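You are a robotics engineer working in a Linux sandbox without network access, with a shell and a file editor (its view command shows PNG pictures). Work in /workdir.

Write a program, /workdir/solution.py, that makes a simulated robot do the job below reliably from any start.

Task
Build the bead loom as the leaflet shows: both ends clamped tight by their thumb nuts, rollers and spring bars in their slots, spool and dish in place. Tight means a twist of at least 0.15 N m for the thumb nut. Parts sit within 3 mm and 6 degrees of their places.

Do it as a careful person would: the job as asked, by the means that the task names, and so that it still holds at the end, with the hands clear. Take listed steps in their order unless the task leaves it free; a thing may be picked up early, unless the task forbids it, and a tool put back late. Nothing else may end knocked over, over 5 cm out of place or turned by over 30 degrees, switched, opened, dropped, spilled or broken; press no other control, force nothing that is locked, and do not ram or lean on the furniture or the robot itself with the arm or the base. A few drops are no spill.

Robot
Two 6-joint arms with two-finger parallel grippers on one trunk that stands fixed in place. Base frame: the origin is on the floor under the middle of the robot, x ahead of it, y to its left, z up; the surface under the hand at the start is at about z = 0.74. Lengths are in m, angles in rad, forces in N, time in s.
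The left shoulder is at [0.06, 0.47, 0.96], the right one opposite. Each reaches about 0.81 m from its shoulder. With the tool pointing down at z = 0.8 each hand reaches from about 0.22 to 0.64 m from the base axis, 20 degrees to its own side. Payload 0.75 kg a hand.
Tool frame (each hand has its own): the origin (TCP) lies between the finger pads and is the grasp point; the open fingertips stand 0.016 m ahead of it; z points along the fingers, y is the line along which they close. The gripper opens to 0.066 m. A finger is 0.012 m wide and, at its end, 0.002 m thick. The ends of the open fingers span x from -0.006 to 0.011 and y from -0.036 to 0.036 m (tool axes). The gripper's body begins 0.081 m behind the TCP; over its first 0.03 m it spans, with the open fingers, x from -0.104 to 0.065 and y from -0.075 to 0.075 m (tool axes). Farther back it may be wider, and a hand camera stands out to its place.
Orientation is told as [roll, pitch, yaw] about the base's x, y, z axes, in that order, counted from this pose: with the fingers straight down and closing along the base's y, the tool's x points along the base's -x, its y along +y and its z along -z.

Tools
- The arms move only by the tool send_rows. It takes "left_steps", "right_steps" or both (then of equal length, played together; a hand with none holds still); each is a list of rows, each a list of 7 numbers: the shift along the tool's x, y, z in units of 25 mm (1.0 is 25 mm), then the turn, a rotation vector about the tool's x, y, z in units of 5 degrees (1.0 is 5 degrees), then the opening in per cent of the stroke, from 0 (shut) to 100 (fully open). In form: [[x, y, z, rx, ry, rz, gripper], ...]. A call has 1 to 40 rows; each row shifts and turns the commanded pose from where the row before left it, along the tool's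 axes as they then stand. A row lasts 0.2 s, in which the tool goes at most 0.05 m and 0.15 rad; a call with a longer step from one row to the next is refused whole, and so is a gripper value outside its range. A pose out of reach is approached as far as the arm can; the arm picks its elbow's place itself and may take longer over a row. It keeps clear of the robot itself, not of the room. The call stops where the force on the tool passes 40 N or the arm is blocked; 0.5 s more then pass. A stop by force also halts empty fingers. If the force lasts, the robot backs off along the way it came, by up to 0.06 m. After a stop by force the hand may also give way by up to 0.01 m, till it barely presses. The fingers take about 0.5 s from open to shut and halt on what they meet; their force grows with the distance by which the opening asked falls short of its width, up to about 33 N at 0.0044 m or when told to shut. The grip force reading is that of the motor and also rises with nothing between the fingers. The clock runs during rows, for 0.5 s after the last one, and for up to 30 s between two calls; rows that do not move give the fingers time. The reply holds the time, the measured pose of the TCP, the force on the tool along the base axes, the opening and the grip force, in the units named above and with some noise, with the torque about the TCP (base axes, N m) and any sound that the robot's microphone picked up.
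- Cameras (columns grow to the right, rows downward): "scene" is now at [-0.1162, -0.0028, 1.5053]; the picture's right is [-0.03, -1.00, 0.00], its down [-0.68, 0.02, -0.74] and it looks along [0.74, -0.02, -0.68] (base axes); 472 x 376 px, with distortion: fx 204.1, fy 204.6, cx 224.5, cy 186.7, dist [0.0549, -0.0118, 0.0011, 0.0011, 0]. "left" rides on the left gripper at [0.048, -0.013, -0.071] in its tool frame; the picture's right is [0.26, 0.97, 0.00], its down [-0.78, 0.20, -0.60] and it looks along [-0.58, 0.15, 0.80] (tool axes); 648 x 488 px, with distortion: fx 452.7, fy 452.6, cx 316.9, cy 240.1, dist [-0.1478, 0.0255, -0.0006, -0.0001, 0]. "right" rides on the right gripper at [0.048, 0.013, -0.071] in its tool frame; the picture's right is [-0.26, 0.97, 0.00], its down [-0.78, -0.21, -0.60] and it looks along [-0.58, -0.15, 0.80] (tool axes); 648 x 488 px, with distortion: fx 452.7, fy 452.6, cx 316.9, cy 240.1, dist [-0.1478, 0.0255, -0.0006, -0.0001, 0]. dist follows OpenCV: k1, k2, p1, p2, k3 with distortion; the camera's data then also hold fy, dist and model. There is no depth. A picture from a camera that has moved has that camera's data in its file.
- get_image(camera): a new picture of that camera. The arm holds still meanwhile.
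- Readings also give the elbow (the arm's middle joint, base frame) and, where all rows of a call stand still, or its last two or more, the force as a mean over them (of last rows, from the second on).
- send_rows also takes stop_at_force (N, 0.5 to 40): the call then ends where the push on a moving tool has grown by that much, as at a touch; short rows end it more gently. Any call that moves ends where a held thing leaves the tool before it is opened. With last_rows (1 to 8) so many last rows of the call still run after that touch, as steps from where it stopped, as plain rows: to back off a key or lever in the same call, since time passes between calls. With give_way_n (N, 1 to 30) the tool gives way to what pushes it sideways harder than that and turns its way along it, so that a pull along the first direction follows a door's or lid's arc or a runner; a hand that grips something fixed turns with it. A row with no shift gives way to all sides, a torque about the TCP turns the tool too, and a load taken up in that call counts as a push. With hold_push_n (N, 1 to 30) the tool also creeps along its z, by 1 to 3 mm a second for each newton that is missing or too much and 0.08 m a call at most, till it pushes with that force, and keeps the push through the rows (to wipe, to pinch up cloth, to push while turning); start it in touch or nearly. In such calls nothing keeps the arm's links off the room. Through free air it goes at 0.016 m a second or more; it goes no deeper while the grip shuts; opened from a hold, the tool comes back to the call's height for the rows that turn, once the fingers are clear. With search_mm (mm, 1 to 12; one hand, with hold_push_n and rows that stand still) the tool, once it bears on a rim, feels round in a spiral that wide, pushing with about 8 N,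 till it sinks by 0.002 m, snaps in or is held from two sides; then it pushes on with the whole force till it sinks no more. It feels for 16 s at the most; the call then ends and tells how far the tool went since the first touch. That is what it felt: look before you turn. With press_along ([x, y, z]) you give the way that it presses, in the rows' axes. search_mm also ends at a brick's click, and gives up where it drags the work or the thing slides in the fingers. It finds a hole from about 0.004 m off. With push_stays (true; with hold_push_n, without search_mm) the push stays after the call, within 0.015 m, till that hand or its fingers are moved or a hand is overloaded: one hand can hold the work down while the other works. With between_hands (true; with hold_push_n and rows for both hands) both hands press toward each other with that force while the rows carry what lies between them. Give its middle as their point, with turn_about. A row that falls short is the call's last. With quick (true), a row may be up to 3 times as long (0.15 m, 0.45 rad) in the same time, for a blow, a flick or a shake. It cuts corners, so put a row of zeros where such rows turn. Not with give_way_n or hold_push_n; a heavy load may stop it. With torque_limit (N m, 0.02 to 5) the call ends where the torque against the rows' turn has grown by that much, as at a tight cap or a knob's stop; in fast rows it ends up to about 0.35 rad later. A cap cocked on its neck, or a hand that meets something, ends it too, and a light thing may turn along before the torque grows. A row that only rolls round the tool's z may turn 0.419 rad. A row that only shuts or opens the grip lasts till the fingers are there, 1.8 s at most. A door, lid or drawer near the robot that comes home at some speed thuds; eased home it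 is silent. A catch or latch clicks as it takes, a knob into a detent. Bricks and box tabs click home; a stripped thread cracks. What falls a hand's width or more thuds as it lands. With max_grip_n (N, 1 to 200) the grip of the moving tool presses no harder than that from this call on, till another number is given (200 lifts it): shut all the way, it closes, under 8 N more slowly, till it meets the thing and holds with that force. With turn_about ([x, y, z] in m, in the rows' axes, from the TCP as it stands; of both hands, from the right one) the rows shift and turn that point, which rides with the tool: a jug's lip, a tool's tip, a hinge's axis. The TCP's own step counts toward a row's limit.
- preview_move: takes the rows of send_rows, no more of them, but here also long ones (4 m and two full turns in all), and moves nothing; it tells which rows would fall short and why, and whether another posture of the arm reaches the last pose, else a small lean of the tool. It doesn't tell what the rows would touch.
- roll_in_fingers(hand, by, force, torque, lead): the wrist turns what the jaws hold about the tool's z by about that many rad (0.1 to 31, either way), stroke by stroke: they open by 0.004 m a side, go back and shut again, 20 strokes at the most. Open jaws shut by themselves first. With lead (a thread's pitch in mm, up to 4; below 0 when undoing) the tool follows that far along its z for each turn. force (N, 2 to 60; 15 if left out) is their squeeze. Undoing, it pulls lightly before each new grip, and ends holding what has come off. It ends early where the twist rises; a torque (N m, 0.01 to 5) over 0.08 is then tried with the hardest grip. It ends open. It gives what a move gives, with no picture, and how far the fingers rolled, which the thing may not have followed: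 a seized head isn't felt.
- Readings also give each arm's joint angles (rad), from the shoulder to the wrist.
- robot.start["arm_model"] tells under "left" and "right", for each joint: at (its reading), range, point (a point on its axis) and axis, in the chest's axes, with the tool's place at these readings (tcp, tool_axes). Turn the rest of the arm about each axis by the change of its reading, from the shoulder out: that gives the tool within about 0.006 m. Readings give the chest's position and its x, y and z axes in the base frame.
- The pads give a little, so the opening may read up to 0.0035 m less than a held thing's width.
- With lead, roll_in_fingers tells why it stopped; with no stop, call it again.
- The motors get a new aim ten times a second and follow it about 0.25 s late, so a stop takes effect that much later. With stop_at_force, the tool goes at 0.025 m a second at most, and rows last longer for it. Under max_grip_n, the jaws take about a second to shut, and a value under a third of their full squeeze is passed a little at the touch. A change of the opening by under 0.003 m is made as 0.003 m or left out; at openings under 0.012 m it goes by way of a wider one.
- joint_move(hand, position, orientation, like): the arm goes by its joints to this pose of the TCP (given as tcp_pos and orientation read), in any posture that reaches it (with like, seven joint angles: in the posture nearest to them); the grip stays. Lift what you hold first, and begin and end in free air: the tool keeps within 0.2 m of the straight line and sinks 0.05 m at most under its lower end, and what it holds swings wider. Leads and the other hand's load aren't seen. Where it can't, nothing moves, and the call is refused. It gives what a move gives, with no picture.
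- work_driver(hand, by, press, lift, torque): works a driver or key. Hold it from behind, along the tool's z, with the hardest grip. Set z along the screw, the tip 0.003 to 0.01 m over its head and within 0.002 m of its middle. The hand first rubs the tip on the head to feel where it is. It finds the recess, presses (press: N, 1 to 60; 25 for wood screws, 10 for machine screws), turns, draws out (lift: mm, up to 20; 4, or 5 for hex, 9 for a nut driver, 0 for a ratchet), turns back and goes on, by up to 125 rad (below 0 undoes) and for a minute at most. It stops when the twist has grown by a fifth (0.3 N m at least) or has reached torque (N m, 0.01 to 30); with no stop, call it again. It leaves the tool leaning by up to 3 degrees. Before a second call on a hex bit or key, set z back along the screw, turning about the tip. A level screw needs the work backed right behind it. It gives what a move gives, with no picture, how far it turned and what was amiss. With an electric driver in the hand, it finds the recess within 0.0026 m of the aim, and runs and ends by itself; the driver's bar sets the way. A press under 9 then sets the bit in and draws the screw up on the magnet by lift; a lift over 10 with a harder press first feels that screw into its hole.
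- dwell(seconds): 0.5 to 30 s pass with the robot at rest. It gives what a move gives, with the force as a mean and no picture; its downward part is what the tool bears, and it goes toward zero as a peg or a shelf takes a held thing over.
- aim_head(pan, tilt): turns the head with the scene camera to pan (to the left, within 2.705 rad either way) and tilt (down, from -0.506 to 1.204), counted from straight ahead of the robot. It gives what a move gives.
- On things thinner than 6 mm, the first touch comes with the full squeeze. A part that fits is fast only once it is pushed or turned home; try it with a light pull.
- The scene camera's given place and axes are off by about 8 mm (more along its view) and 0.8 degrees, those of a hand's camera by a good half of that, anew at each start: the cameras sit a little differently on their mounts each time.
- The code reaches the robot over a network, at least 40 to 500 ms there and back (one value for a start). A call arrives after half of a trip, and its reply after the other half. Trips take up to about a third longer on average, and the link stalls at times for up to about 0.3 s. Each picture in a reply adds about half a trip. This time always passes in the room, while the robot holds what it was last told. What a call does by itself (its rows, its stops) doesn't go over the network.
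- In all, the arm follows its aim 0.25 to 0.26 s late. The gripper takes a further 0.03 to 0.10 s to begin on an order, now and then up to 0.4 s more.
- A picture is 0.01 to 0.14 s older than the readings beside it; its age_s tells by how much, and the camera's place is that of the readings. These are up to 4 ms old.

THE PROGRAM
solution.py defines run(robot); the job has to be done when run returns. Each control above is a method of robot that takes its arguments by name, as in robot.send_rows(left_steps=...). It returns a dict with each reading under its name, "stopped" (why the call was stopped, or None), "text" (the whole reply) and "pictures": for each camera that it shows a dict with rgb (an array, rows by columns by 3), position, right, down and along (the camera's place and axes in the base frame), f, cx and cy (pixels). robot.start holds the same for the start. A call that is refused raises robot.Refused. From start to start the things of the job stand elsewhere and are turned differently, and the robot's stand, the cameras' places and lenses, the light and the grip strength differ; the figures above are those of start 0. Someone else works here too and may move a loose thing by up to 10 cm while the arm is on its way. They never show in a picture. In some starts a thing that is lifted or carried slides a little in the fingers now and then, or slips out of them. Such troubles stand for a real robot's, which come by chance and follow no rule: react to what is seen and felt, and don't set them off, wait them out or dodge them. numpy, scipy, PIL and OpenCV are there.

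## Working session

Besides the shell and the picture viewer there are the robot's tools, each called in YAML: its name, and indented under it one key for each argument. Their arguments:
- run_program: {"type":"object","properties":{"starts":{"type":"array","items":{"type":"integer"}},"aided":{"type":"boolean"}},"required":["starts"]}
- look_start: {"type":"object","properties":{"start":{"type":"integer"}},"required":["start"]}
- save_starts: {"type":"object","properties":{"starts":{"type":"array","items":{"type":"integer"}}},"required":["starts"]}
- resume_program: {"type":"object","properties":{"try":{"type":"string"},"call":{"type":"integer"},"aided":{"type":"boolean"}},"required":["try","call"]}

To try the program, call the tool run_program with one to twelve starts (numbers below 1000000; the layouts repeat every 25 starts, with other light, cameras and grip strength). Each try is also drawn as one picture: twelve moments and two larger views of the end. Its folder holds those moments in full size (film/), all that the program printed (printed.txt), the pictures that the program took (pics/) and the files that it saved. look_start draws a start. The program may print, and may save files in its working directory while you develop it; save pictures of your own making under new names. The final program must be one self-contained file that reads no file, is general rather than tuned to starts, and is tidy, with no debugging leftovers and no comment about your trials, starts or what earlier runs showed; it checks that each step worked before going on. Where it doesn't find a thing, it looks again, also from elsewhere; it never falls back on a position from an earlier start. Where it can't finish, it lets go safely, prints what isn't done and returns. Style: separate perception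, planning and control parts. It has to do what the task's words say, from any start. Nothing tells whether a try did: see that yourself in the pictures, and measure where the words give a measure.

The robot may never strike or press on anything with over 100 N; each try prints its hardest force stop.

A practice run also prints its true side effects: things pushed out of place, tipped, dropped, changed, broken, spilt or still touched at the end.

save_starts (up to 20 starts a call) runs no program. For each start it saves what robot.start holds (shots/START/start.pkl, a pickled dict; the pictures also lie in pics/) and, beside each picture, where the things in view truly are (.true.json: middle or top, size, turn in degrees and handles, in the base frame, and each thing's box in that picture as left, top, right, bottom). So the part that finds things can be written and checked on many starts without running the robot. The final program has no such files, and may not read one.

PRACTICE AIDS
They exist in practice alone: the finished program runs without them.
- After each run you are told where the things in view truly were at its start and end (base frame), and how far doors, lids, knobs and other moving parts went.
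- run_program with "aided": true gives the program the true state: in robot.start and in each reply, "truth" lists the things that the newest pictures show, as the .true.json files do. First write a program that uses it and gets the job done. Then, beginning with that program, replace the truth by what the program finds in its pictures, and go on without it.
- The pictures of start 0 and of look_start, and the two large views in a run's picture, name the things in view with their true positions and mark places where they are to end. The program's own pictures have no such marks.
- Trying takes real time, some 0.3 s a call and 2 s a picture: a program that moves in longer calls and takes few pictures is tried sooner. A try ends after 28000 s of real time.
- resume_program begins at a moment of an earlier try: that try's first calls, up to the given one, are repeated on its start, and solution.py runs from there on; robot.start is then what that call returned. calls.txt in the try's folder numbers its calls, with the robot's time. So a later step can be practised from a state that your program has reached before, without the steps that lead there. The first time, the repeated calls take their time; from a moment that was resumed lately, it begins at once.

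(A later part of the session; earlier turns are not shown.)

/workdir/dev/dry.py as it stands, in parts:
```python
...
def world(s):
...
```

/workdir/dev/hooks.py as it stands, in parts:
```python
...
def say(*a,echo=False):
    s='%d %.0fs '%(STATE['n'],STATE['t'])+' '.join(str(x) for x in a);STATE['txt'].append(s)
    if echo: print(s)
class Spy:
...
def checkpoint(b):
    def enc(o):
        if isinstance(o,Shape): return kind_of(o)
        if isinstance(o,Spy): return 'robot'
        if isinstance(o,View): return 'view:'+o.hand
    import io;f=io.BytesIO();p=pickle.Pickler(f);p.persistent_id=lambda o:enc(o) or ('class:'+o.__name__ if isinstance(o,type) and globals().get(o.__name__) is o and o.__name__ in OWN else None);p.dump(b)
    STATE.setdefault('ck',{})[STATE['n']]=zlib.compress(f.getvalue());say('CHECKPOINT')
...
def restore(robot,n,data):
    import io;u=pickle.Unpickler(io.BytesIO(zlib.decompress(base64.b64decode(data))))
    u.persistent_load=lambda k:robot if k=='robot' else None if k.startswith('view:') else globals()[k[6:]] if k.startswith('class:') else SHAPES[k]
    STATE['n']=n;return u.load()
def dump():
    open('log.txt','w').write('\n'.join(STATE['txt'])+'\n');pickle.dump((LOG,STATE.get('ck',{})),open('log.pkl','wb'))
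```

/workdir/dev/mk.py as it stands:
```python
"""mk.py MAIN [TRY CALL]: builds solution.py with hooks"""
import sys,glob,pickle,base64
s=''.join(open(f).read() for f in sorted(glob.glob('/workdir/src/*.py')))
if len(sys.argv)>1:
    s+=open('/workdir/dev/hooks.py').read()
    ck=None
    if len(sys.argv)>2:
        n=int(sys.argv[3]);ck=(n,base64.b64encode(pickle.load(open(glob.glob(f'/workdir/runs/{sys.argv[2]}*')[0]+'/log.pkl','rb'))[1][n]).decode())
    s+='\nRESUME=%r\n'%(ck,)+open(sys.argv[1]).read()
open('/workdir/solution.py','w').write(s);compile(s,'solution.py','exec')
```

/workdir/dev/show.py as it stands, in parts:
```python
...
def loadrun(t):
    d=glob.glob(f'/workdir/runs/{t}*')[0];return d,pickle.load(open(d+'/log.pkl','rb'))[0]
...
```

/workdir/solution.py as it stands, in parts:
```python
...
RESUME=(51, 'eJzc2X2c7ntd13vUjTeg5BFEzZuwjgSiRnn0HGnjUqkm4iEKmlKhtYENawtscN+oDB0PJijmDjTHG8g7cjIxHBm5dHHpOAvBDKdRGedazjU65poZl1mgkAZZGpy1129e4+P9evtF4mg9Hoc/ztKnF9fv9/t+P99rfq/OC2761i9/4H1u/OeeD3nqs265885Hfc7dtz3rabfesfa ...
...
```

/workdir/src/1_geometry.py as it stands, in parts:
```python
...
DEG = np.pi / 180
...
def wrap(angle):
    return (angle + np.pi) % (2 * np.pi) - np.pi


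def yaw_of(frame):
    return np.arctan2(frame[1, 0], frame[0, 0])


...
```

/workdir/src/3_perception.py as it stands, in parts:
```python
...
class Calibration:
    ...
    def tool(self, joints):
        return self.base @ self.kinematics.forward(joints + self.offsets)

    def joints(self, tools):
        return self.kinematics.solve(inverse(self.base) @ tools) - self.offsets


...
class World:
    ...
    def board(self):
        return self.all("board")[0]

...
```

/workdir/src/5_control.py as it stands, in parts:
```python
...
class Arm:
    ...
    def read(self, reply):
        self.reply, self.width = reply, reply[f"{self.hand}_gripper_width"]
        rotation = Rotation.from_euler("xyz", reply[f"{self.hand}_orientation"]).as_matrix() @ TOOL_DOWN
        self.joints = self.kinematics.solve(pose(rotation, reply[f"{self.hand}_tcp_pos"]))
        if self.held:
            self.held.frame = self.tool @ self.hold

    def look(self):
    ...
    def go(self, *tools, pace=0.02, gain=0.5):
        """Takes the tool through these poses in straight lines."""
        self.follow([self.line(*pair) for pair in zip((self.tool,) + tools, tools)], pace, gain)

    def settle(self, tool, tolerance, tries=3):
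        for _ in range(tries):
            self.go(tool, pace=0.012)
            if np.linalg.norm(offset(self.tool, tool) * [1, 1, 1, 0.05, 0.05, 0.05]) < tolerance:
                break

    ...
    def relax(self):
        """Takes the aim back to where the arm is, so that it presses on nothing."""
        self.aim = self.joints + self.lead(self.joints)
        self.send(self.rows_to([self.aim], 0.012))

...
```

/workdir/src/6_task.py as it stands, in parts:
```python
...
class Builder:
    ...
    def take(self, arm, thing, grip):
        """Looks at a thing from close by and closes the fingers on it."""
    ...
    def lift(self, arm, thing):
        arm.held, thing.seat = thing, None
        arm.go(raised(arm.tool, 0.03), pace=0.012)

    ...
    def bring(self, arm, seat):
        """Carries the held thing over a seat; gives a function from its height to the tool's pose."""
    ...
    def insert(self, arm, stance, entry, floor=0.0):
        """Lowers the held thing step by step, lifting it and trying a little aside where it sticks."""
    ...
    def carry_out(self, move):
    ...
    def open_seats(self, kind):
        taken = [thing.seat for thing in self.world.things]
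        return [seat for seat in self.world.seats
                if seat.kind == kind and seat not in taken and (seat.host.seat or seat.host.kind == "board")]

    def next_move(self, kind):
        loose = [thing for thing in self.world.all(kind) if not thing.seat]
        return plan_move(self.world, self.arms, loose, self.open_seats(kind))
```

```bash
cd /workdir; cat runs/012_start2/log.txt | cut -c1-140; ls runs/012_start2/pics | grep png | tr '\n' ' '; head -3 runs/012_start2/calls.txt; tail -2 runs/012_start2/calls.txt
```

```text
51 0s CARRY_OUT left end[373.1 247.6 740. ]->end[357.8  82.5 760. ] cost 0.3 lean 0
51 0s TAKE left end[373.1 247.6 740. ] 
52 116s   go r [ 320.4  -379.65  998.76] err [ 0.4   0.35 -1.24  0.28 -0.26  0.31] F [5.7, 1.8, 2.0] w65.9
53 118s   go l [345.95 249.85 878.85] err [ 4.52 -3.87 -0.94 -0.53 -0.28  0.46] F [-4.6, 3.1, 0.8] w65.9
54 118s   fit 54 end  m0.80 e0.80 p0.74 s0.91 [ 2.66  3.31  0.06 -0.23  0.02  0.44]
55 120s   go l [390.6  242.87 841.86] err [ 2.15  0.72 -2.05  0.26 -0.01 -0.42] F [-4.9, 3.6, 1.4] w65.9
56 122s   go l [389.28 243.27 826.  ] err [ 0.83  1.11 -0.9  -0.12 -0.27  0.21] F [0.3, -0.5, 2.7] w65.9
57 123s   go l [388.15 243.51 825.9 ] err [-0.29  1.35 -1.    0.09  0.21  0.13] F [-4.4, 3.7, 0.4] w65.9
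58 124s   go l [388.35 243.3  826.31] err [-0.1   1.14 -0.6   0.09  0.21  0.13] F [-3.9, 2.9, -0.1] w65.9
59 126s   go l [388.16 241.99 785.27] err [-0.29 -0.17  0.21 -0.16 -0.15  0.4 ] F [0.7, 0.4, 3.5] w65.9
60 127s   go l [386.05 242.39 780.06] err [-2.39  0.23 -1.    0.19  0.29  0.06] F [-1.9, 1.6, 3.0] w65.9
61 128s   go l [388.38 242.31 780.57] err [-0.07  0.15 -0.5   0.01  0.05 -0.39] F [-4.3, 2.1, 1.9] w65.9
62 129s   grip 0.0 -> 56.9 33.2 [389.38 242.14 780.76]
62 129s LIFT left end[375.8 250.9 740.1]
63 131s   go l [388.1  243.17 809.13] err [-1.28  1.02 -1.63  0.16  0.53  0.42] F [0.5, -0.3, -5.3] w56.9
63 131s BRING left end[357.8  82.5 760. ]
64 139s   go l [316.25  36.6  863.97] err [-1.56 -2.1   1.08 -0.22 -0.3  -0.16] F [-1.7, 1.5, 1.4] w56.9
65 139s   fit 65 end held m0.72 e0.72 p0.89 s0.88 [-0.63 -0.13 -0.59  0.01  0.03 -0.43]
65 139s   fit 65 board  m0.66 e0.99 p0.97 s0.10 [-0.62 -0.51 -0.08 -0.01 -0.06 -0.15]
66 141s   go l [342.57  88.29 850.22] err [-0.34  0.09 -2.01  0.24  0.05  0.45] F [5.5, -8.5, -3.3] w56.9
67 142s   go l [342.02  87.96 833.05] err [-0.89 -0.24 -1.19  0.2   0.15  0.02] F [0.1, 0.4, 1.8] w56.9
68 142s   fit 68 end held m0.73 e0.73 p0.93 s0.88 [-0.01 -0.04 -0.01  0.04 -0.06 -0.03]
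68 142s INSERT left  
69 144s   go l [342.18  87.69 827.56] err [-0.7  -0.52  0.34  0.17  0.1   0.09] F [0.2, -0.5, 2.1] w56.9
70 145s   go l [343.36  87.53 818.56] err [ 0.48 -0.68  0.01  0.18  0.08  0.24] F [0.2, -1.3, 2.4] w56.9
71 147s   go l [342.96  88.61 811.16] err [ 0.08  0.4   1.6  -0.08 -0.26 -0.09] F [1.5, -1.4, 2.4] w56.9
72 148s   go l [343.24  87.94 804.49] err [ 0.36 -0.27  2.33 -0.24 -0.22 -0.41] F [0.7, -1.4, 2.1] w56.9
73 149s   go l [343.29  88.35 800.9 ] err [ 0.41  0.15  3.88 -0.35 -0.23 -0.27] F [1.1, -0.2, 5.5] w56.9
73 149s RELEASE left end[357.8  82.1 760.9]
75 151s   grip 66.0 -> 65.9 0.0 [341.28  90.65 798.59]
76 153s   go l [340.74  91.15 860.76] err [-0.48  0.38  1.01 -0.29  0.03 -0.31] F [0.1, -0.9, -5.8] w65.9
76 153s CHECKPOINT
76 153s SLIDE_BOARD left end[357.9  82.1 760.9]  
76 153s TAKE left end[357.9  82.1 760.9] 
77 160s   go l [326.08  81.99 900.36] err [ 0.67  0.52 -0.35  0.37 -0.02  0.04] F [2.1, -1.4, -4.4] w65.9
78 160s   fit 78 end  m0.77 e0.77 p0.94 s0.88 [-0.91  0.19  0.58 -0.14  0.11 -0.16]
79 162s   go l [350.36  87.81 867.29] err [ 1.33  2.18  3.09  0.37 -0.04  0.01] F [-4.8, 5.3, 1.0] w65.9
80 163s   go l [347.31  87.08 848.04] err [-1.73  1.45  0.83  0.26  0.16 -0.45] F [0.4, 0.1, 4.5] w65.9
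81 164s   go l [347.96  85.49 845.87] err [-1.07 -0.14 -1.33 -0.06  0.14  0.14] F [-4.1, 6.4, 1.4] w65.9
82 166s   go l [347.83  85.88 845.45] err [-1.2   0.26 -1.75  0.22  0.19 -0.1 ] F [-5.2, 7.1, 0.1] w65.9
83 167s   go l [347.3   87.21 803.66] err [-1.73  1.58 -1.73  0.14 -0.1  -0.27] F [-0.3, -0.2, 3.2] w65.9
84 168s   go l [347.13  87.17 798.69] err [-1.9   1.55 -2.7   0.32  0.39  0.07] F [-4.6, 5.2, 2.4] w65.9
85 169s   go l [348.53  87.09 798.98] err [-0.5   1.46 -2.42  0.29  0.21  0.02] F [-4.7, 5.0, 1.9] w65.9
86 170s   go l [349.93  85.71 799.07] err [ 0.9   0.08 -2.33  0.25 -0.02  0.02] F [-5.0, 7.9, 1.0] w65.9
87 172s   grip 0.0 -> 56.9 32.9 [350.04  85.3  799.18]
88 174s   go l [350.1   84.31 799.15] err [ 2.34  4.43 -0.06  0.3  -0.04 -1.59] F [-5.8, 11.9, 5.4] w56.9
89 175s   go l [346.95  75.05 799.33] err [ 1.47  0.58  0.09  0.44 -0.21 -1.93] F [-5.4, 11.5, 6.6] w56.9
90 176s   go l [344.89  70.17 799.18] err [ 1.69  1.12 -0.09 -0.01 -0.23 -2.93] F [-0.9, 7.7, 5.3] w56.9
91 177s   go l [339.79  60.11 799.21] err [-1.13 -3.52 -0.09 -0.37 -0.36 -2.28] F [-3.3, 9.3, 4.8] w56.9
92 178s   go l [336.97  55.86 799.05] err [-1.67 -2.35 -0.28 -0.3   0.16 -2.11] F [-2.5, 5.7, 1.1] w57.3
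93 179s   go l [334.4   50.49 799.1 ] err [-1.96 -2.3  -0.26  0.16  0.02 -1.53] F [-4.6, 7.6, 2.5] w57.3
94 180s   go l [333.06  48.31 799.27] err [-1.02  0.93 -0.12  0.39 -0.09  0.55] F [-4.7, 9.5, 3.2] w56.9
95 181s   go l [332.08  43.01 799.21] err [ 0.28  1.05 -0.2   0.06  0.03 -0.36] F [-4.4, 9.3, 3.2] w56.9
96 182s   go l [330.51  35.61 799.16] err [ 0.99 -0.93 -0.29 -0.36  0.03 -0.01] F [-4.7, 8.4, 2.3] w57.3
97 184s   go l [328.32  32.05 799.28] err [ 1.08  0.92 -0.19  0.28 -0.15 -0.06] F [-2.7, 8.3, 1.8] w57.3
98 185s   go l [326.33  27.55 799.31] err [ 1.37  1.85 -0.19  0.05 -0.12  0.12] F [-2.5, 8.7, 0.2] w57.3
99 186s   go l [324.2   21.15 799.31] err [ 1.52  0.87 -0.22  0.17 -0.04  0.46] F [-2.6, 9.5, 2.1] w57.3
100 187s   go l [321.9   15.37 799.52] err [ 1.5   0.5  -0.04 -0.03 -0.1   0.46] F [-2.0, 11.1, 4.1] w57.3
101 188s   go l [319.89  11.76 799.24] err [ 1.77  2.31 -0.34 -0.05  0.08 -0.39] F [-0.4, 5.3, 4.3] w57.3
102 189s   go l [314.83   3.47 799.44] err [-1.01 -0.56 -0.18  0.25  0.19  1.09] F [-2.1, 11.5, 2.3] w57.3
103 190s   go l [311.92  -0.77 799.6 ] err [-1.64  0.61 -0.05  0.22 -0.18  0.47] F [-1.7, 9.9, -1.3] w57.3
104 191s   go l [311.43  -6.81 799.97] err [ 0.15 -0.01  0.29 -0.08  0.19 -0.18] F [-2.6, 10.3, 2.0] w57.3
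105 192s   go l [310.43 -12.3  799.76] err [ 1.43 -0.08  0.06 -0.2   0.06 -0.52] F [-2.1, 10.0, 0.6] w57.3
106 194s   go l [308.89 -17.15 799.9 ] err [ 2.17  0.49  0.17  0.09 -0.32 -0.3 ] F [-3.1, 12.7, 3.6] w57.3
107 195s   go l [306.9  -21.46 799.84] err [ 2.46  1.6   0.07 -0.16 -0.18 -0.3 ] F [-1.5, 12.3, 2.3] w57.3
108 196s   go l [305.27 -22.95 799.92] err [ 0.83  0.1   0.16  0.06 -0.16  1.17] F [-3.1, 12.8, 1.8] w57.3
109 197s   go l [304.96 -23.18 799.84] err [ 0.52 -0.12  0.07  0.19  0.08  0.25] F [-2.0, 10.5, 2.2] w57.3
110 198s   go l [305.18 -22.99 799.46] err [ 0.74  0.07 -0.3   0.07  0.2  -0.26] F [9.5, -12.5, -3.4] w57.3
110 198s RELEASE left end[311.4 -18.3 760.7]
112 201s   grip 66.0 -> 65.9 0.0 [304.4  -23.2  799.99]
113 202s   go l [302.35 -23.26 858.96] err [-2.09  0.02 -0.5  -0.11 -0.1  -0.02] F [1.5, -2.7, -5.1] w65.9
113 202s CHECKPOINT
068_right.png 072_left.png 085_left.png 088_left.png 100_left.png 1 1.0 s joint_move
2 3.3 s send_rows
3 4.4 s joint_move
112 200.6 s send_rows
113 202.4 s send_rows
```

View /workdir/runs/012_start2/film.png

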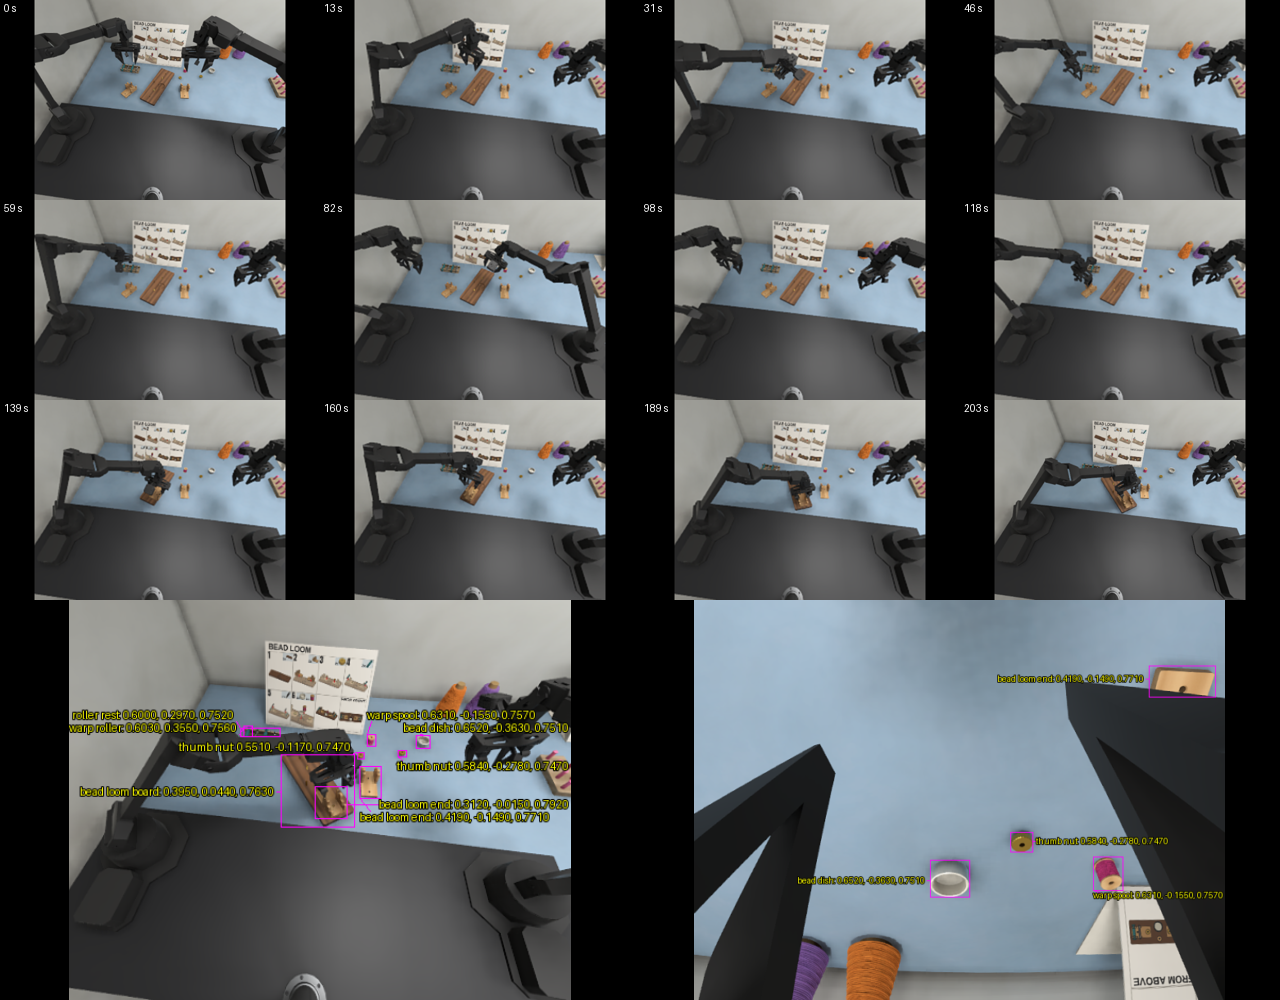

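```bash
cd /workdir; cat > dev/m2.py <<'EOF'
def run(robot):
    robot=Spy(robot)
    try:
        b=restore(robot,*RESUME)
        while b.open_seats('end'): b.carry_out(b.next_move('end'));checkpoint(b)
        m=b.next_move('nut');arm=m.arm
        b.take(arm,m.thing,m.grip);b.lift(arm,m.thing);st=b.bring(arm,m.seat);checkpoint(b)
        h=lambda:arm.tool[2,3]-st(0)[2,3]
        arm.settle(st(.0127+.005),.001,2)
        for z in (.014,.011,.008,.005,.002):
            arm.go(st(z),pace=.005,gain=0);say('height',z*1e3,h()*1e3,echo=True)
        checkpoint(b)
        arm.look()
    except Exception: say(traceback.format_exc()[-700:],echo=True)
    dump()
EOF
python dev/mk.py dev/m2.py 012 113
```

```text
(no output)
```

resume_program:
  try: "012_start2"
  call: 113

```text
start 2: the program ran to its end; ended at 331 s after 77 calls; force stops 0; side effects: loom nut is still touched; picture: runs/013_start2/film.png
truly, at the start (base frame, m): bead loom board middle [0.452, 0.047, 0.763], turned -22.0 degrees; bead loom end middle [0.375, 0.254, 0.771], turned -34.0 degrees; warp roller middle [0.603, 0.355, 0.756], turned -93.0 degrees; spring bar middle [0.601, 0.317, 0.755], turned -93.0 degrees; bead loom end middle [0.419, -0.149, 0.771], turned 3.0 degrees; warp roller middle [0.599, 0.279, 0.756], turned -93.0 degrees; spring bar middle [0.597, 0.241, 0.755], turned -93.0 degrees; bead dish middle [0.652, -0.363, 0.751], turned -71.0 degrees; warp spool middle [0.631, -0.155, 0.757], turned -97.0 degrees; thumb nut middle [0.551, -0.117, 0.747], turned -84.0 degrees; thumb nut middle [0.584, -0.278, 0.747], turned -128.0 degrees; roller rest middle [0.6, 0.297, 0.752], turned -93.0 degrees; bead loom leaflet middle [0.776, 0.082, 0.873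], turned -92.0 degrees
truly, at the end (base frame, m): bead loom board middle [0.395, 0.044, 0.763], turned 36.0 degrees; bead loom end middle [0.312, -0.016, 0.791], turned -145.0 degrees; warp roller middle [0.603, 0.355, 0.756], turned -93.0 degrees; spring bar middle [0.601, 0.317, 0.755], turned -93.0 degrees; bead loom end middle [0.477, 0.104, 0.791], turned 36.0 degrees; warp roller middle [0.599, 0.279, 0.756], turned -93.0 degrees; spring bar middle [0.597, 0.241, 0.755], turned -93.0 degrees; bead dish middle [0.652, -0.363, 0.751], turned -71.0 degrees; warp spool middle [0.631, -0.155, 0.757], turned -97.0 degrees; thumb nut middle [0.343, 0.006, 0.783], turned -101.0 degrees; roller rest middle [0.6, 0.297, 0.752], turned -93.0 degrees; bead loom leaflet middle [0.776, 0.082, 0.873], turned -92.0 degrees
185 325s height 14.0 17.656666826246116
186 327s height 11.0 9.637406217094636
187 328s height 8.0 9.135018710326847
188 330s height 5.0 4.455201844044687
189 331s height 2.0 4.3551579038614285
```

```bash
cd /workdir; cat runs/013_start2/log.txt | cut -c1-130; python dev/show.py 013
```

```text
113 0s CARRY_OUT right end[ 418.2 -153.3  740. ]->end[280. 135. 740.] cost 3.0 lean 24
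113 0s TAKE right end[ 418.2 -153.3  740. ] 
114 208s   go l [ 321.21  379.57 1001.32] err [ 1.21 -0.43  1.32 -0.11 -0.34 -0.23] F [6.3, -2.0, 0.5] w65.9
115 211s   go r [ 338.51 -154.07  856.6 ] err [-1.29  2.26 -1.34  0.25 -0.11 -0.11] F [-2.6, -4.1, 2.6] w65.9
116 211s   fit 116 end  m0.88 e0.88 p0.87 s0.94 [-0.27  1.11  0.24  0.02  0.06 -0.01]
117 213s   go r [ 403.91 -153.21  838.07] err [ 0.05 -0.23  0.76  0.33  0.22 -0.03] F [-4.2, -4.1, 2.5] w65.9
118 214s   go r [ 408.79 -152.94  821.29] err [-1.97 -0.33 -0.48  0.08  0.16  0.6 ] F [-4.3, -4.9, 2.7] w65.9
119 215s   go r [ 411.08 -151.51  821.2 ] err [ 0.32  1.09 -0.57  0.25 -0.08  0.33] F [-4.2, -5.9, 1.4] w65.9
120 217s   go r [ 427.79 -149.97  786.2 ] err [ 0.83  1.74  0.87  0.14 -0.24 -0.11] F [-4.1, -4.5, 4.0] w65.9
121 218s   go r [ 428.32 -149.69  780.63] err [-0.27  1.93 -1.04 -0.29  0.03 -0.12] F [-4.4, -5.2, 3.2] w65.9
122 219s   go r [ 427.55 -153.2   779.5 ] err [-1.04 -1.58 -2.17 -0.14  0.29  0.07] F [5.9, 6.6, -5.2] w65.9
123 220s   go r [ 431.08 -151.46  783.43] err [ 2.49  0.16  1.76  0.04 -0.24 -0.44] F [-0.1, -0.1, -5.7] w65.9
124 222s   grip 0.0 -> 56.9 33.5 [ 431.67 -151.05  784.32]
124 222s LIFT right end[ 418.  -152.2  740.2]
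125 224s   go r [ 432.   -150.98  815.08] err [ 0.33  0.07  0.76 -0.06 -0.06 -0.11] F [2.1, 1.3, -6.6] w56.9
125 224s BRING right end[280. 135. 740.]
126 229s   go r [286.19 149.08 815.56] err [-0.69  2.17  1.5  -0.02 -0.03 -0.01] F [-1.2, -5.3, 1.0] w56.9
127 231s   go r [285.34 147.48 797.27] err [-1.54  0.58  1.2   0.21 -0.08  0.24] F [-0.2, 0.9, 2.1] w56.9
128 231s   fit 128 end held m0.71 e0.71 p0.89 s0.85 [ 0.27  0.17 -1.32 -0.21  0.5  -0.24]
128 231s INSERT right  
129 233s   go r [286.12 146.73 784.73] err [-1.1  -0.44 -3.37 -0.39  0.21  0.1 ] F [1.0, 2.6, 2.1] w56.9
130 234s   go r [286.66 146.04 784.23] err [-0.56 -1.13 -3.86 -0.14  0.07  0.13] F [5.0, 14.6, -6.1] w56.9
131 236s   go r [287.91 148.59 785.71] err [ 0.68  1.42  5.62  0.6  -0.27 -0.08] F [-1.8, -4.5, 1.3] w56.9
132 238s   go r [287.88 146.39 789.56] err [ 0.65 -0.78 -0.16  0.01 -0.15 -0.28] F [4.4, 15.3, -4.9] w56.9
133 240s   go r [286.81 147.96 784.98] err [-0.41  0.79  4.43  0.37 -0.06  0.39] F [-4.9, -11.9, 1.8] w56.9
134 241s   go r [288.41 147.98 790.42] err [ 1.14  1.36  1.44 -0.06 -0.12  0.16] F [3.2, 8.7, -5.8] w56.9
135 243s   go r [287.66 145.24 784.06] err [ 0.39 -1.38  2.64 -0.19 -0.02 -0.15] F [-3.9, -13.6, 3.8] w56.9
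136 244s   go r [288.07 146.86 784.05] err [ 0.8   0.23  3.96 -0.04 -0.12 -0.15] F [-5.2, -14.4, 4.6] w56.9
136 244s RELEASE right end[280.9 134.7 741. ]
138 247s   grip 66.0 -> 65.9 0.1 [288.09 146.96 784.06]
139 249s   go r [279.37 127.94 836.78] err [ 2.9   0.26  3.26  0.11  0.17 -0.09] F [6.0, 15.7, -3.0] w65.9
139 249s CHECKPOINT
139 249s CARRY_OUT left end[280.9 134.9 741.1]->end[473.9 105.4 761.5] cost 0.0 lean 0
139 249s TAKE left end[280.9 134.9 741.1] 
140 254s   go r [ 322.34 -379.41 1004.95] err [ 2.34  0.59  4.95  0.34 -1.09  0.19] F [6.5, 3.3, 0.7] w65.9
141 259s   go l [283.09 164.69 880.64] err [-1.11 -2.32 -0.21 -0.29 -0.12 -0.09] F [-3.0, 5.5, 1.4] w65.9
142 259s   fit 142 end  m0.89 e0.89 p0.78 s0.87 [ 0.47 -0.7   0.39 -0.17  0.05  0.27]
143 261s   go l [286.7  138.41 845.33] err [ 1.05 -3.19  1.22 -0.14  0.03  0.11] F [-4.2, 4.9, 2.3] w65.9
144 262s   go l [286.5  138.93 827.74] err [ 0.86 -2.66  0.63 -0.02 -0.02 -0.2 ] F [-0.1, -1.2, 3.2] w65.9
145 263s   go l [285.84 140.63 825.45] err [ 0.2  -0.97 -1.66 -0.06  0.12 -0.29] F [3.6, -5.2, -2.7] w65.9
146 264s   go l [285.28 142.42 826.02] err [-0.37  0.82 -1.09  0.39  0.19 -0.01] F [4.0, -6.6, -4.7] w65.9
147 266s   go l [286.44 141.81 783.97] err [ 0.79  0.21 -1.42  0.46  0.2   0.19] F [0.9, -1.3, 2.0] w65.9
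148 267s   go l [286.67 141.99 780.88] err [ 1.02  0.39 -0.51 -0.1  -0.2   0.21] F [-0.1, -0.5, 2.9] w65.9
149 268s   go l [285.55 142.88 780.08] err [-0.1   1.28 -1.31  0.12 -0.07  0.05] F [0.8, -2.0, 0.9] w65.9
150 269s   go l [286.84 139.22 782.82] err [ 1.2  -2.38  1.43 -0.14  0.21 -0.6 ] F [-3.7, 5.4, 1.7] w65.9
151 271s   grip 0.0 -> 56.9 32.8 [287.14 138.63 783.01]
151 271s LIFT left end[281.3 134.2 740.4]
152 273s   go l [287.23 138.32 810.37] err [ 0.09 -0.31 -2.64  0.22  0.13  0.27] F [-0.3, -0.2, -6.4] w56.9
152 273s BRING left end[473.9 105.4 761.5]
153 277s   go l [429.11 183.72 869.51] err [-0.26 -0.92  3.86 -0.26 -0.32  0.46] F [-1.3, 0.2, 1.0] w56.9
154 277s   fit 154 end held m0.72 e0.72 p0.92 s0.83 [ 0.21  0.18 -0.37 -0.27  0.31 -0.45]
154 277s   fit 154 board  m0.90 e0.93 p0.66 s0.44 [ 1.96 -2.2   0.51  0.05  0.18 -1.96]
155 280s   go l [482.95 104.63 852.61] err [-0.65  0.24 -2.31  0.23  0.18  0.07] F [-8.2, 9.6, -0.9] w56.9
156 281s   go l [482.9  103.97 836.62] err [-0.7  -0.43 -0.3   0.1   0.08  0.11] F [1.1, -0.8, 2.2] w56.9
157 281s   fit 157 end held m0.71 e0.71 p0.94 s0.83 [-0.02 -0.01 -0.02 -0.   -0.05 -0.02]
157 281s INSERT left  
158 283s   go l [482.62 104.47 829.63] err [-0.97  0.1  -0.27  0.06  0.23  0.05] F [1.3, -1.0, 1.4] w56.9
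159 284s   go l [483.55 104.19 820.92] err [-0.04 -0.18  0.29  0.13  0.12 -0.03] F [1.6, -0.8, 1.3] w56.9
160 286s   go l [483.49 104.52 811.93] err [-0.1   0.15  0.01  0.04  0.05 -0.09] F [1.4, -0.2, 2.1] w56.9
161 287s   go l [483.72 104.45 802.62] err [ 0.13  0.08 -0.31  0.07 -0.09 -0.15] F [2.0, -1.1, 4.2] w56.9
162 288s   go l [483.72 104.45 802.62] err [ 0.13  0.08  2.92  0.07 -0.09 -0.15] F [-2.6, 2.7, 7.9] w56.9
162 288s RELEASE left end[478.2 100.7 760.4]
164 290s   grip 66.0 -> 65.9 0.0 [481.71 106.44 798.81]
165 292s   go l [480.41 106.82 860.18] err [-1.92  0.83  1.03 -0.03  0.01 -0.03] F [2.9, -2.2, -4.8] w65.9
165 292s CHECKPOINT
165 292s TAKE right nut[ 580.8 -282.7  739.7] 
166 298s   go l [318.12 380.74 998.03] err [-1.88  0.74 -1.97 -0.12 -0.04 -0.22] F [5.4, -2.6, 0.4] w65.9
167 301s   go r [ 567.16 -291.31  809.93] err [-1.82 -0.74  3.37 -0.13  0.54  0.15] F [-9.6, -3.0, 1.9] w65.9
168 301s   fit 168 nut  m0.76 e0.76 p0.68 s1.00 [ 1.75 -0.65 -1.95 -0.07  0.41  0.01]
169 303s   go r [ 585.71 -282.5   794.42] err [ 1.27  0.17  1.87  0.13 -0.11  0.16] F [-12.0, -5.6, 1.4] w37.8
170 304s   go r [ 584.63 -281.35  776.56] err [ 0.19  1.33  1.02 -0.09  0.22 -0.26] F [-1.0, -0.3, 3.0] w37.8
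171 305s   go r [ 584.03 -282.54  774.4 ] err [-0.41  0.13 -1.15 -0.3   0.16  0.27] F [15.0, 5.1, -5.0] w37.8
172 307s   go r [ 584.26 -283.6   766.78] err [-0.18 -0.92  1.23  0.04 -0.38  0.23] F [1.5, 0.9, 3.8] w37.8
173 308s   go r [ 584.78 -283.72  760.6 ] err [ 0.34 -1.05 -0.95 -0.06 -0.11  0.22] F [-12.2, -3.8, 1.9] w37.8
174 309s   go r [ 585.36 -283.11  760.97] err [ 0.92 -0.44 -0.58  0.16 -0.22  0.11] F [-11.9, -3.8, 1.3] w37.8
175 310s   go r [ 585.58 -283.52  760.9 ] err [ 1.14 -0.84 -0.65 -0.04 -0.19 -0.52] F [-0.9, -0.8, 2.7] w37.8
176 311s   grip 0.0 -> 25.0 33.0 [ 585.2  -282.82  760.81]
176 311s LIFT right nut[ 582.6 -283.4  738.1]
177 313s   go r [ 586.94 -281.99  791.85] err [ 1.74  0.83  1.04  0.03 -0.24 -0.22] F [5.7, 2.9, -4.8] w25.0
177 313s BRING right nut[342.6   4.5 770.1]
178 317s   go r [340.07   8.31 846.63] err [-4.35  1.87  1.17  0.16 -0.13  0.38] F [0.3, 1.4, -4.4] w25.0
179 317s   fit 179 nut held m0.69 e0.69 p0.83 s0.99 [-0.11 -0.36  0.08  0.34  1.48 -0.01]
179 317s   fit 179 board  m0.75 e0.85 p0.98 s0.30 [ 0.49 -0.1  -0.21  0.2   0.03  0.03]
180 320s   go r [344.63   7.75 835.53] err [ 0.35  1.78  0.64  0.02 -0.05 -0.09] F [8.4, 14.2, -2.7] w25.0
181 321s   go r [342.85   4.39 813.68] err [-1.43 -1.58 -3.21  0.03 -0.02  0.09] F [0.2, 0.6, 2.2] w25.0
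182 321s   fit 182 nut held m0.68 e0.68 p0.88 s0.99 [ 0.04 -0.01  0.03  0.12  0.17 -0.  ]
182 321s CHECKPOINT
183 323s   go r [343.47   5.36 807.1 ] err [-0.81 -0.56 -2.82 -0.41  0.1   0.09] F [-5.5, -10.0, 0.4] w25.0
184 324s   go r [344.74   6.19 809.08] err [ 0.46  0.26 -0.84 -0.05 -0.1   0.04] F [1.9, 2.1, -6.0] w25.0
185 325s   go r [344.83   6.   809.88] err [ 0.55  0.07  3.66  0.12 -0.27 -0.06] F [8.5, 13.2, -3.3] w25.0
185 325s height 14.0 17.656666826246116
186 327s   go r [344.66   4.73 801.86] err [ 0.38 -1.19 -1.36  0.36 -0.   -0.  ] F [0.5, 1.3, 3.4] w25.0
186 327s height 11.0 9.637406217094636
187 328s   go r [344.67   5.23 801.35] err [ 0.39 -0.69  1.14  0.36 -0.   -0.  ] F [-5.9, -8.7, 4.1] w25.0
187 328s height 8.0 9.135018710326847
188 330s   go r [344.39   5.4  796.67] err [ 0.1  -0.52 -0.54  0.12  0.08  0.05] F [-6.1, -9.2, 2.7] w25.0
188 330s height 5.0 4.455201844044687
189 331s   go r [344.39   5.5  796.57] err [ 0.11 -0.42  2.36  0.04  0.16  0.04] F [-8.2, -13.5, 6.6] w25.0
189 331s height 2.0 4.3551579038614285
189 331s CHECKPOINT
```

View /tmp/m.png

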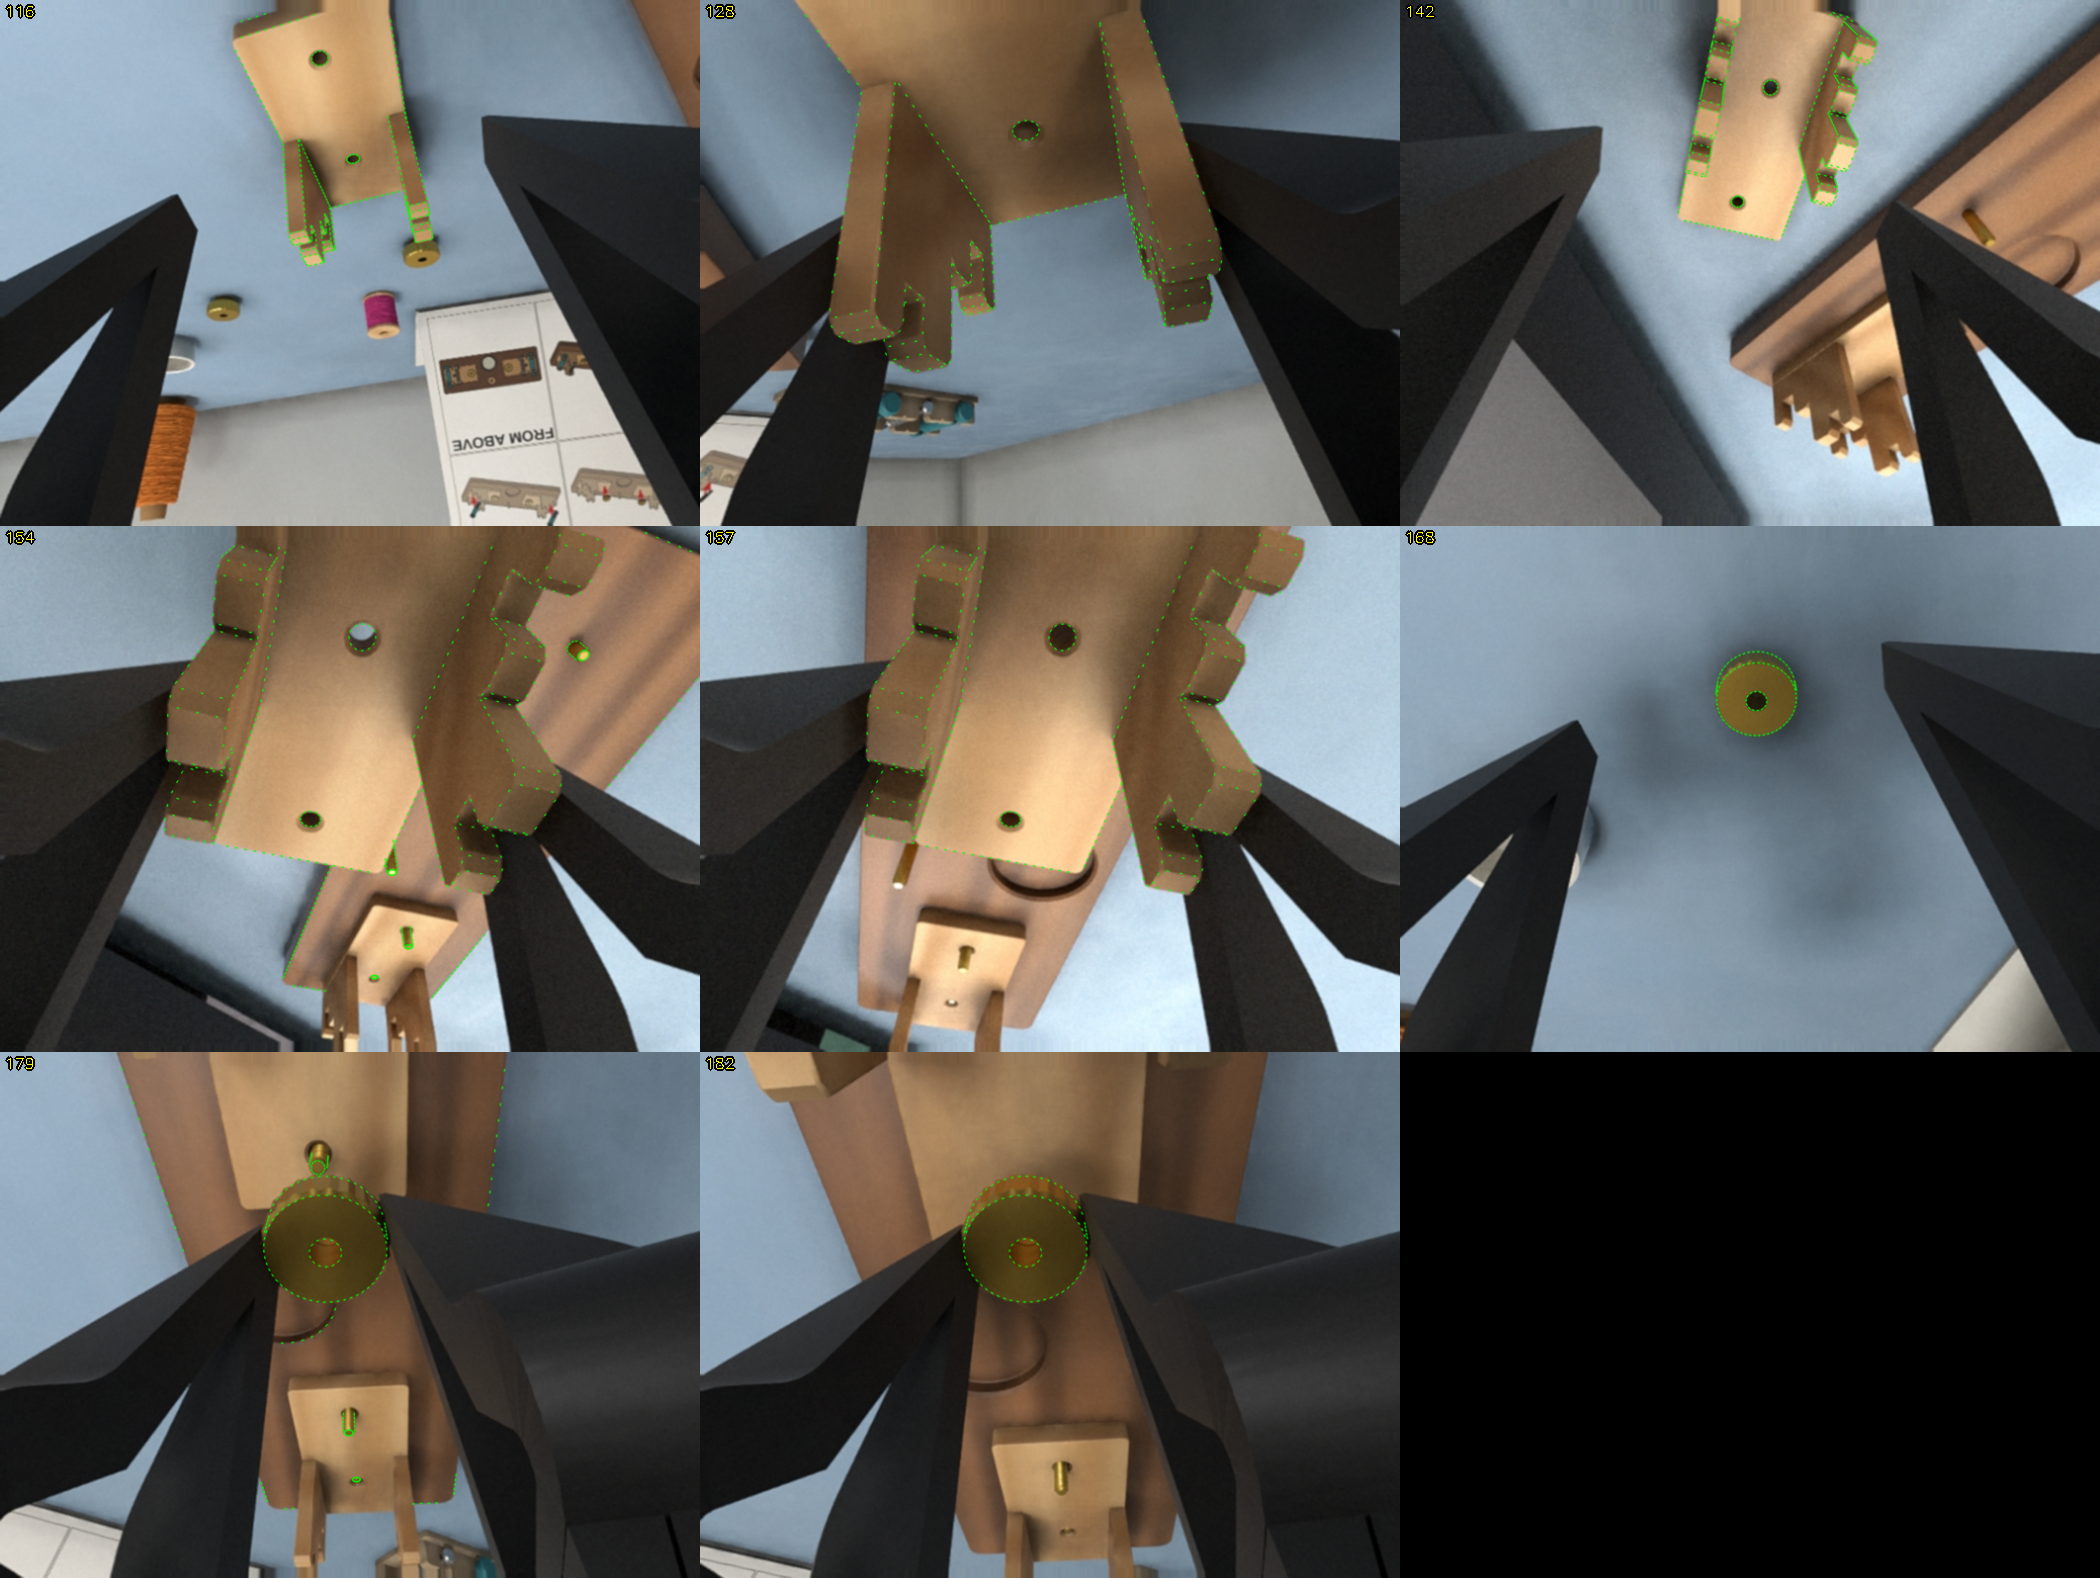

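```bash
cd /workdir; cat > dev/m3.py <<'EOF'
def run(robot):
    robot=Spy(robot)
    try:
        b=restore(robot,*RESUME);arm=b.arms[1]
        for n in range(4):
            r=robot.roll_in_fingers(hand='right',by=12.56 if n==0 else 31,force=12,torque=.25,lead=1.0);arm.held=None;arm.read(r)
            say(r['text'] if n==0 else STATE['txt'][-1],[ (k,v) for k,v in r.items() if not k.startswith(('left','right','chest','head','text'))],arm.tool[:3,3]*1e3,arm.joints,arm.width,echo=True)
            arm.look();checkpoint(b)
            if r['stopped']: break
    except Exception: say(traceback.format_exc()[-700:],echo=True)
    dump()
EOF
python dev/mk.py dev/m3.py 013 189
```

```text
(no output)
```

resume_program:
  try: "013_start2"
  call: 189

```text
start 2: the program ran to its end; ended at 360 s after 2 calls; force stops 0; side effects: none; picture: runs/014_start2/film.png
truly, at the start (base frame, m): bead loom board middle [0.452, 0.047, 0.763], turned -22.0 degrees; bead loom end middle [0.375, 0.254, 0.771], turned -34.0 degrees; warp roller middle [0.603, 0.355, 0.756], turned -93.0 degrees; spring bar middle [0.601, 0.317, 0.755], turned -93.0 degrees; bead loom end middle [0.419, -0.149, 0.771], turned 3.0 degrees; warp roller middle [0.599, 0.279, 0.756], turned -93.0 degrees; spring bar middle [0.597, 0.241, 0.755], turned -93.0 degrees; bead dish middle [0.652, -0.363, 0.751], turned -71.0 degrees; warp spool middle [0.631, -0.155, 0.757], turned -97.0 degrees; thumb nut middle [0.551, -0.117, 0.747], turned -84.0 degrees; thumb nut middle [0.584, -0.278, 0.747], turned -128.0 degrees; roller rest middle [0.6, 0.297, 0.752], turned -93.0 degrees; bead loom leaflet middle [0.776, 0.082, 0.873], turned -92.0 degrees
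truly, at the end (base frame, m): bead loom board middle [0.405, 0.035, 0.763], turned 12.0 degrees; bead loom end middle [0.305, 0.013, 0.792], turned -168.0 degrees; warp roller middle [0.603, 0.355, 0.756], turned -93.0 degrees; spring bar middle [0.601, 0.317, 0.755], turned -93.0 degrees; bead loom end middle [0.505, 0.057, 0.792], turned 12.0 degrees; warp roller middle [0.599, 0.279, 0.756], turned -93.0 degrees; spring bar middle [0.597, 0.241, 0.755], turned -93.0 degrees; bead dish middle [0.652, -0.363, 0.751], turned -71.0 degrees; warp spool middle [0.631, -0.155, 0.757], turned -97.0 degrees; thumb nut middle [0.343, 0.022, 0.783], turned -131.0 degrees; roller rest middle [0.6, 0.297, 0.752], turned -93.0 degrees; bead loom leaflet middle [0.776, 0.082, 0.873], turned -92.0 degrees
190 360s t: 359.5
left_tcp_pos: [0.3173, 0.3868, 0.9976]
left_orientation: [0.044, 0.0, -0.354]
left_ft_force: [-0.6, 0.5, -0.1]
left_mean force: [0.28, 0.06, 0.26]
left_moment: [0.06, 0.09, 0.0]
left_gripper_width: 0.0659
left_gripper_force: 0.1
left_joint angles: [0.346, -0.267, 0.0, 2.066, -0.044, 1.342, 0.0]
left_elbow: [0.0392, 0.4771, 1.2648]
right_tcp_pos: [0.3575, -0.0049, 0.7957]
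right_orientation: [-0.014, 0.046, -1.857]
right_ft_force: [0.6, 2.3, -0.2]
right_mean force: [1.54, 2.05, 0.05]
right_moment: [-0.08, 0.08, -0.04]
right_gripper_width: 0.0008
right_gripper_force: 0.1
right_joint angles: [0.993, 0.864, 0.0, 1.1, 0.03, 1.14, 2.836]
right_elbow: [0.2059, -0.2471, 1.1102]
chest position: [0.0, 0.0001, 0.9601]
chest axes: [[1.0, 0.0, 0.0], [0.0, 1.0, 0.0], [0.0, 0.0, 1.0]]
head pan, tilt: [0.122, 0.997]
fingers rolled: 1.71
strokes: 2
stopped: the grip shut on nothing [('stopped', 'the grip shut on nothing'), ('t', 359.5), ('fingers rolled', 1.71), ('strokes', 2), ('pictures', {})] [358.53 -10.94 793.64] [0.99 1.06 0.9  0.03 1.14 2.84] 0.0008
```

```bash
cd /workdir; python dev/show.py 014 191; cp /tmp/m.png /tmp/m2.png; ls runs/014_start2/film; tail -4 runs/014_start2/calls.txt; python - <<'EOF'
import sys; sys.path.insert(0,'dev')
from show import *
d,L=loadrun('013')
for e in [e for e in L if e['tag']=='go'][-3:]: print(e['q'],e['aim'])
EOF
```

```text
00_201s.png
01_211s.png
02_224s.png
03_236s.png
04_249s.png
05_263s.png
06_277s.png
07_292s.png
08_308s.png
09_324s.png
10_359s.png
11_360s.png
188 329.5 s send_rows
189 330.6 s send_rows
190 359.5 s roll_in_fingers
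191 359.9 s get_image
[1.02 1.07 0.86 0.05 1.16 0.24] [1.02 1.07 0.84 0.04 1.18 0.24]
[1.02 1.08 0.86 0.04 1.16 0.24] [1.02 1.07 0.84 0.04 1.17 0.24]
[1.02 1.08 0.86 0.05 1.17 0.24] [1.02 1.08 0.85 0.04 1.16 0.24]
```

View /tmp/m2.png

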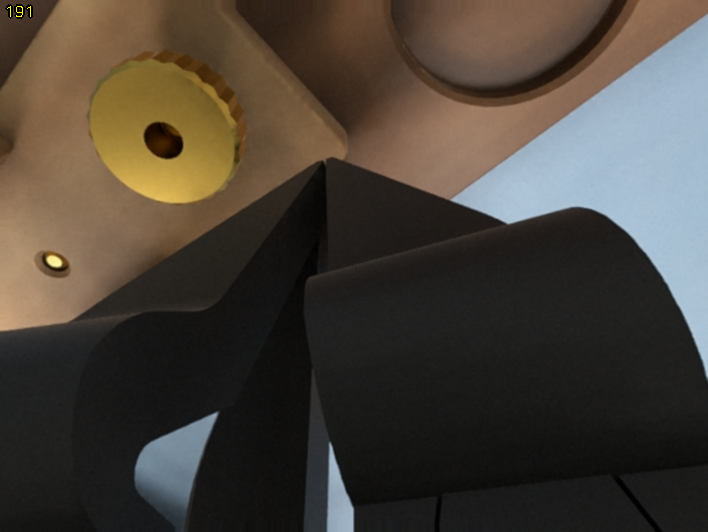

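```bash
cd /workdir; cat > dev/m3.py <<'EOF'
def run(robot):
    robot=Spy(robot)
    try:
        b=restore(robot,*RESUME);arm=b.arms[1];nut=arm.held;B=b.world.board.frame
        arm.relax();arm.held=None
        T=arm.tool;rel=wrap(2*(yaw_of(B)-yaw_of(T)))/2;say('rel',rel,echo=True)
        op=100*.031/.066;A=.42
        def roll(a,g,n): return [[0,0,0,0,0,float(a/n/(5*DEG)),g]]*n
        r=robot.send_rows(right_steps=[[0]*6+[op]]+roll(-rel+A,op,3),max_grip_n=12);arm.read(r);q5=arm.sent[5]-rel+A;say(q5,arm.joints[5],echo=True)
        for n in range(12):
            rows=[]
            for k in range(4): rows+=[[0,0,.000134/.025,0,0,0,op]]*0+[[0]*6+[op]]+roll(-2*A,op,3)+[[0]*6+[0]]+roll(2*A,0,3)+[[0,0,.000134/.025,0,0,0,0]]
            r=robot.send_rows(right_steps=rows);arm.read(r)
            say(r['stopped'],arm.tool[:3,3]*1e3,'lag %.1f'%((q5-arm.joints[5])*1e3),r['right_moment'],r['right_ft_force'],arm.width,r['right_gripper_force'],echo=True)
            if n%3==0: arm.look()
            if abs(r['right_moment'][2])>.14 or r['stopped']: break
        arm.look();checkpoint(b)
    except Exception: say(traceback.format_exc()[-700:],echo=True)
    dump()
EOF
python dev/mk.py dev/m3.py 013 189
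```

```text
(no output)
```

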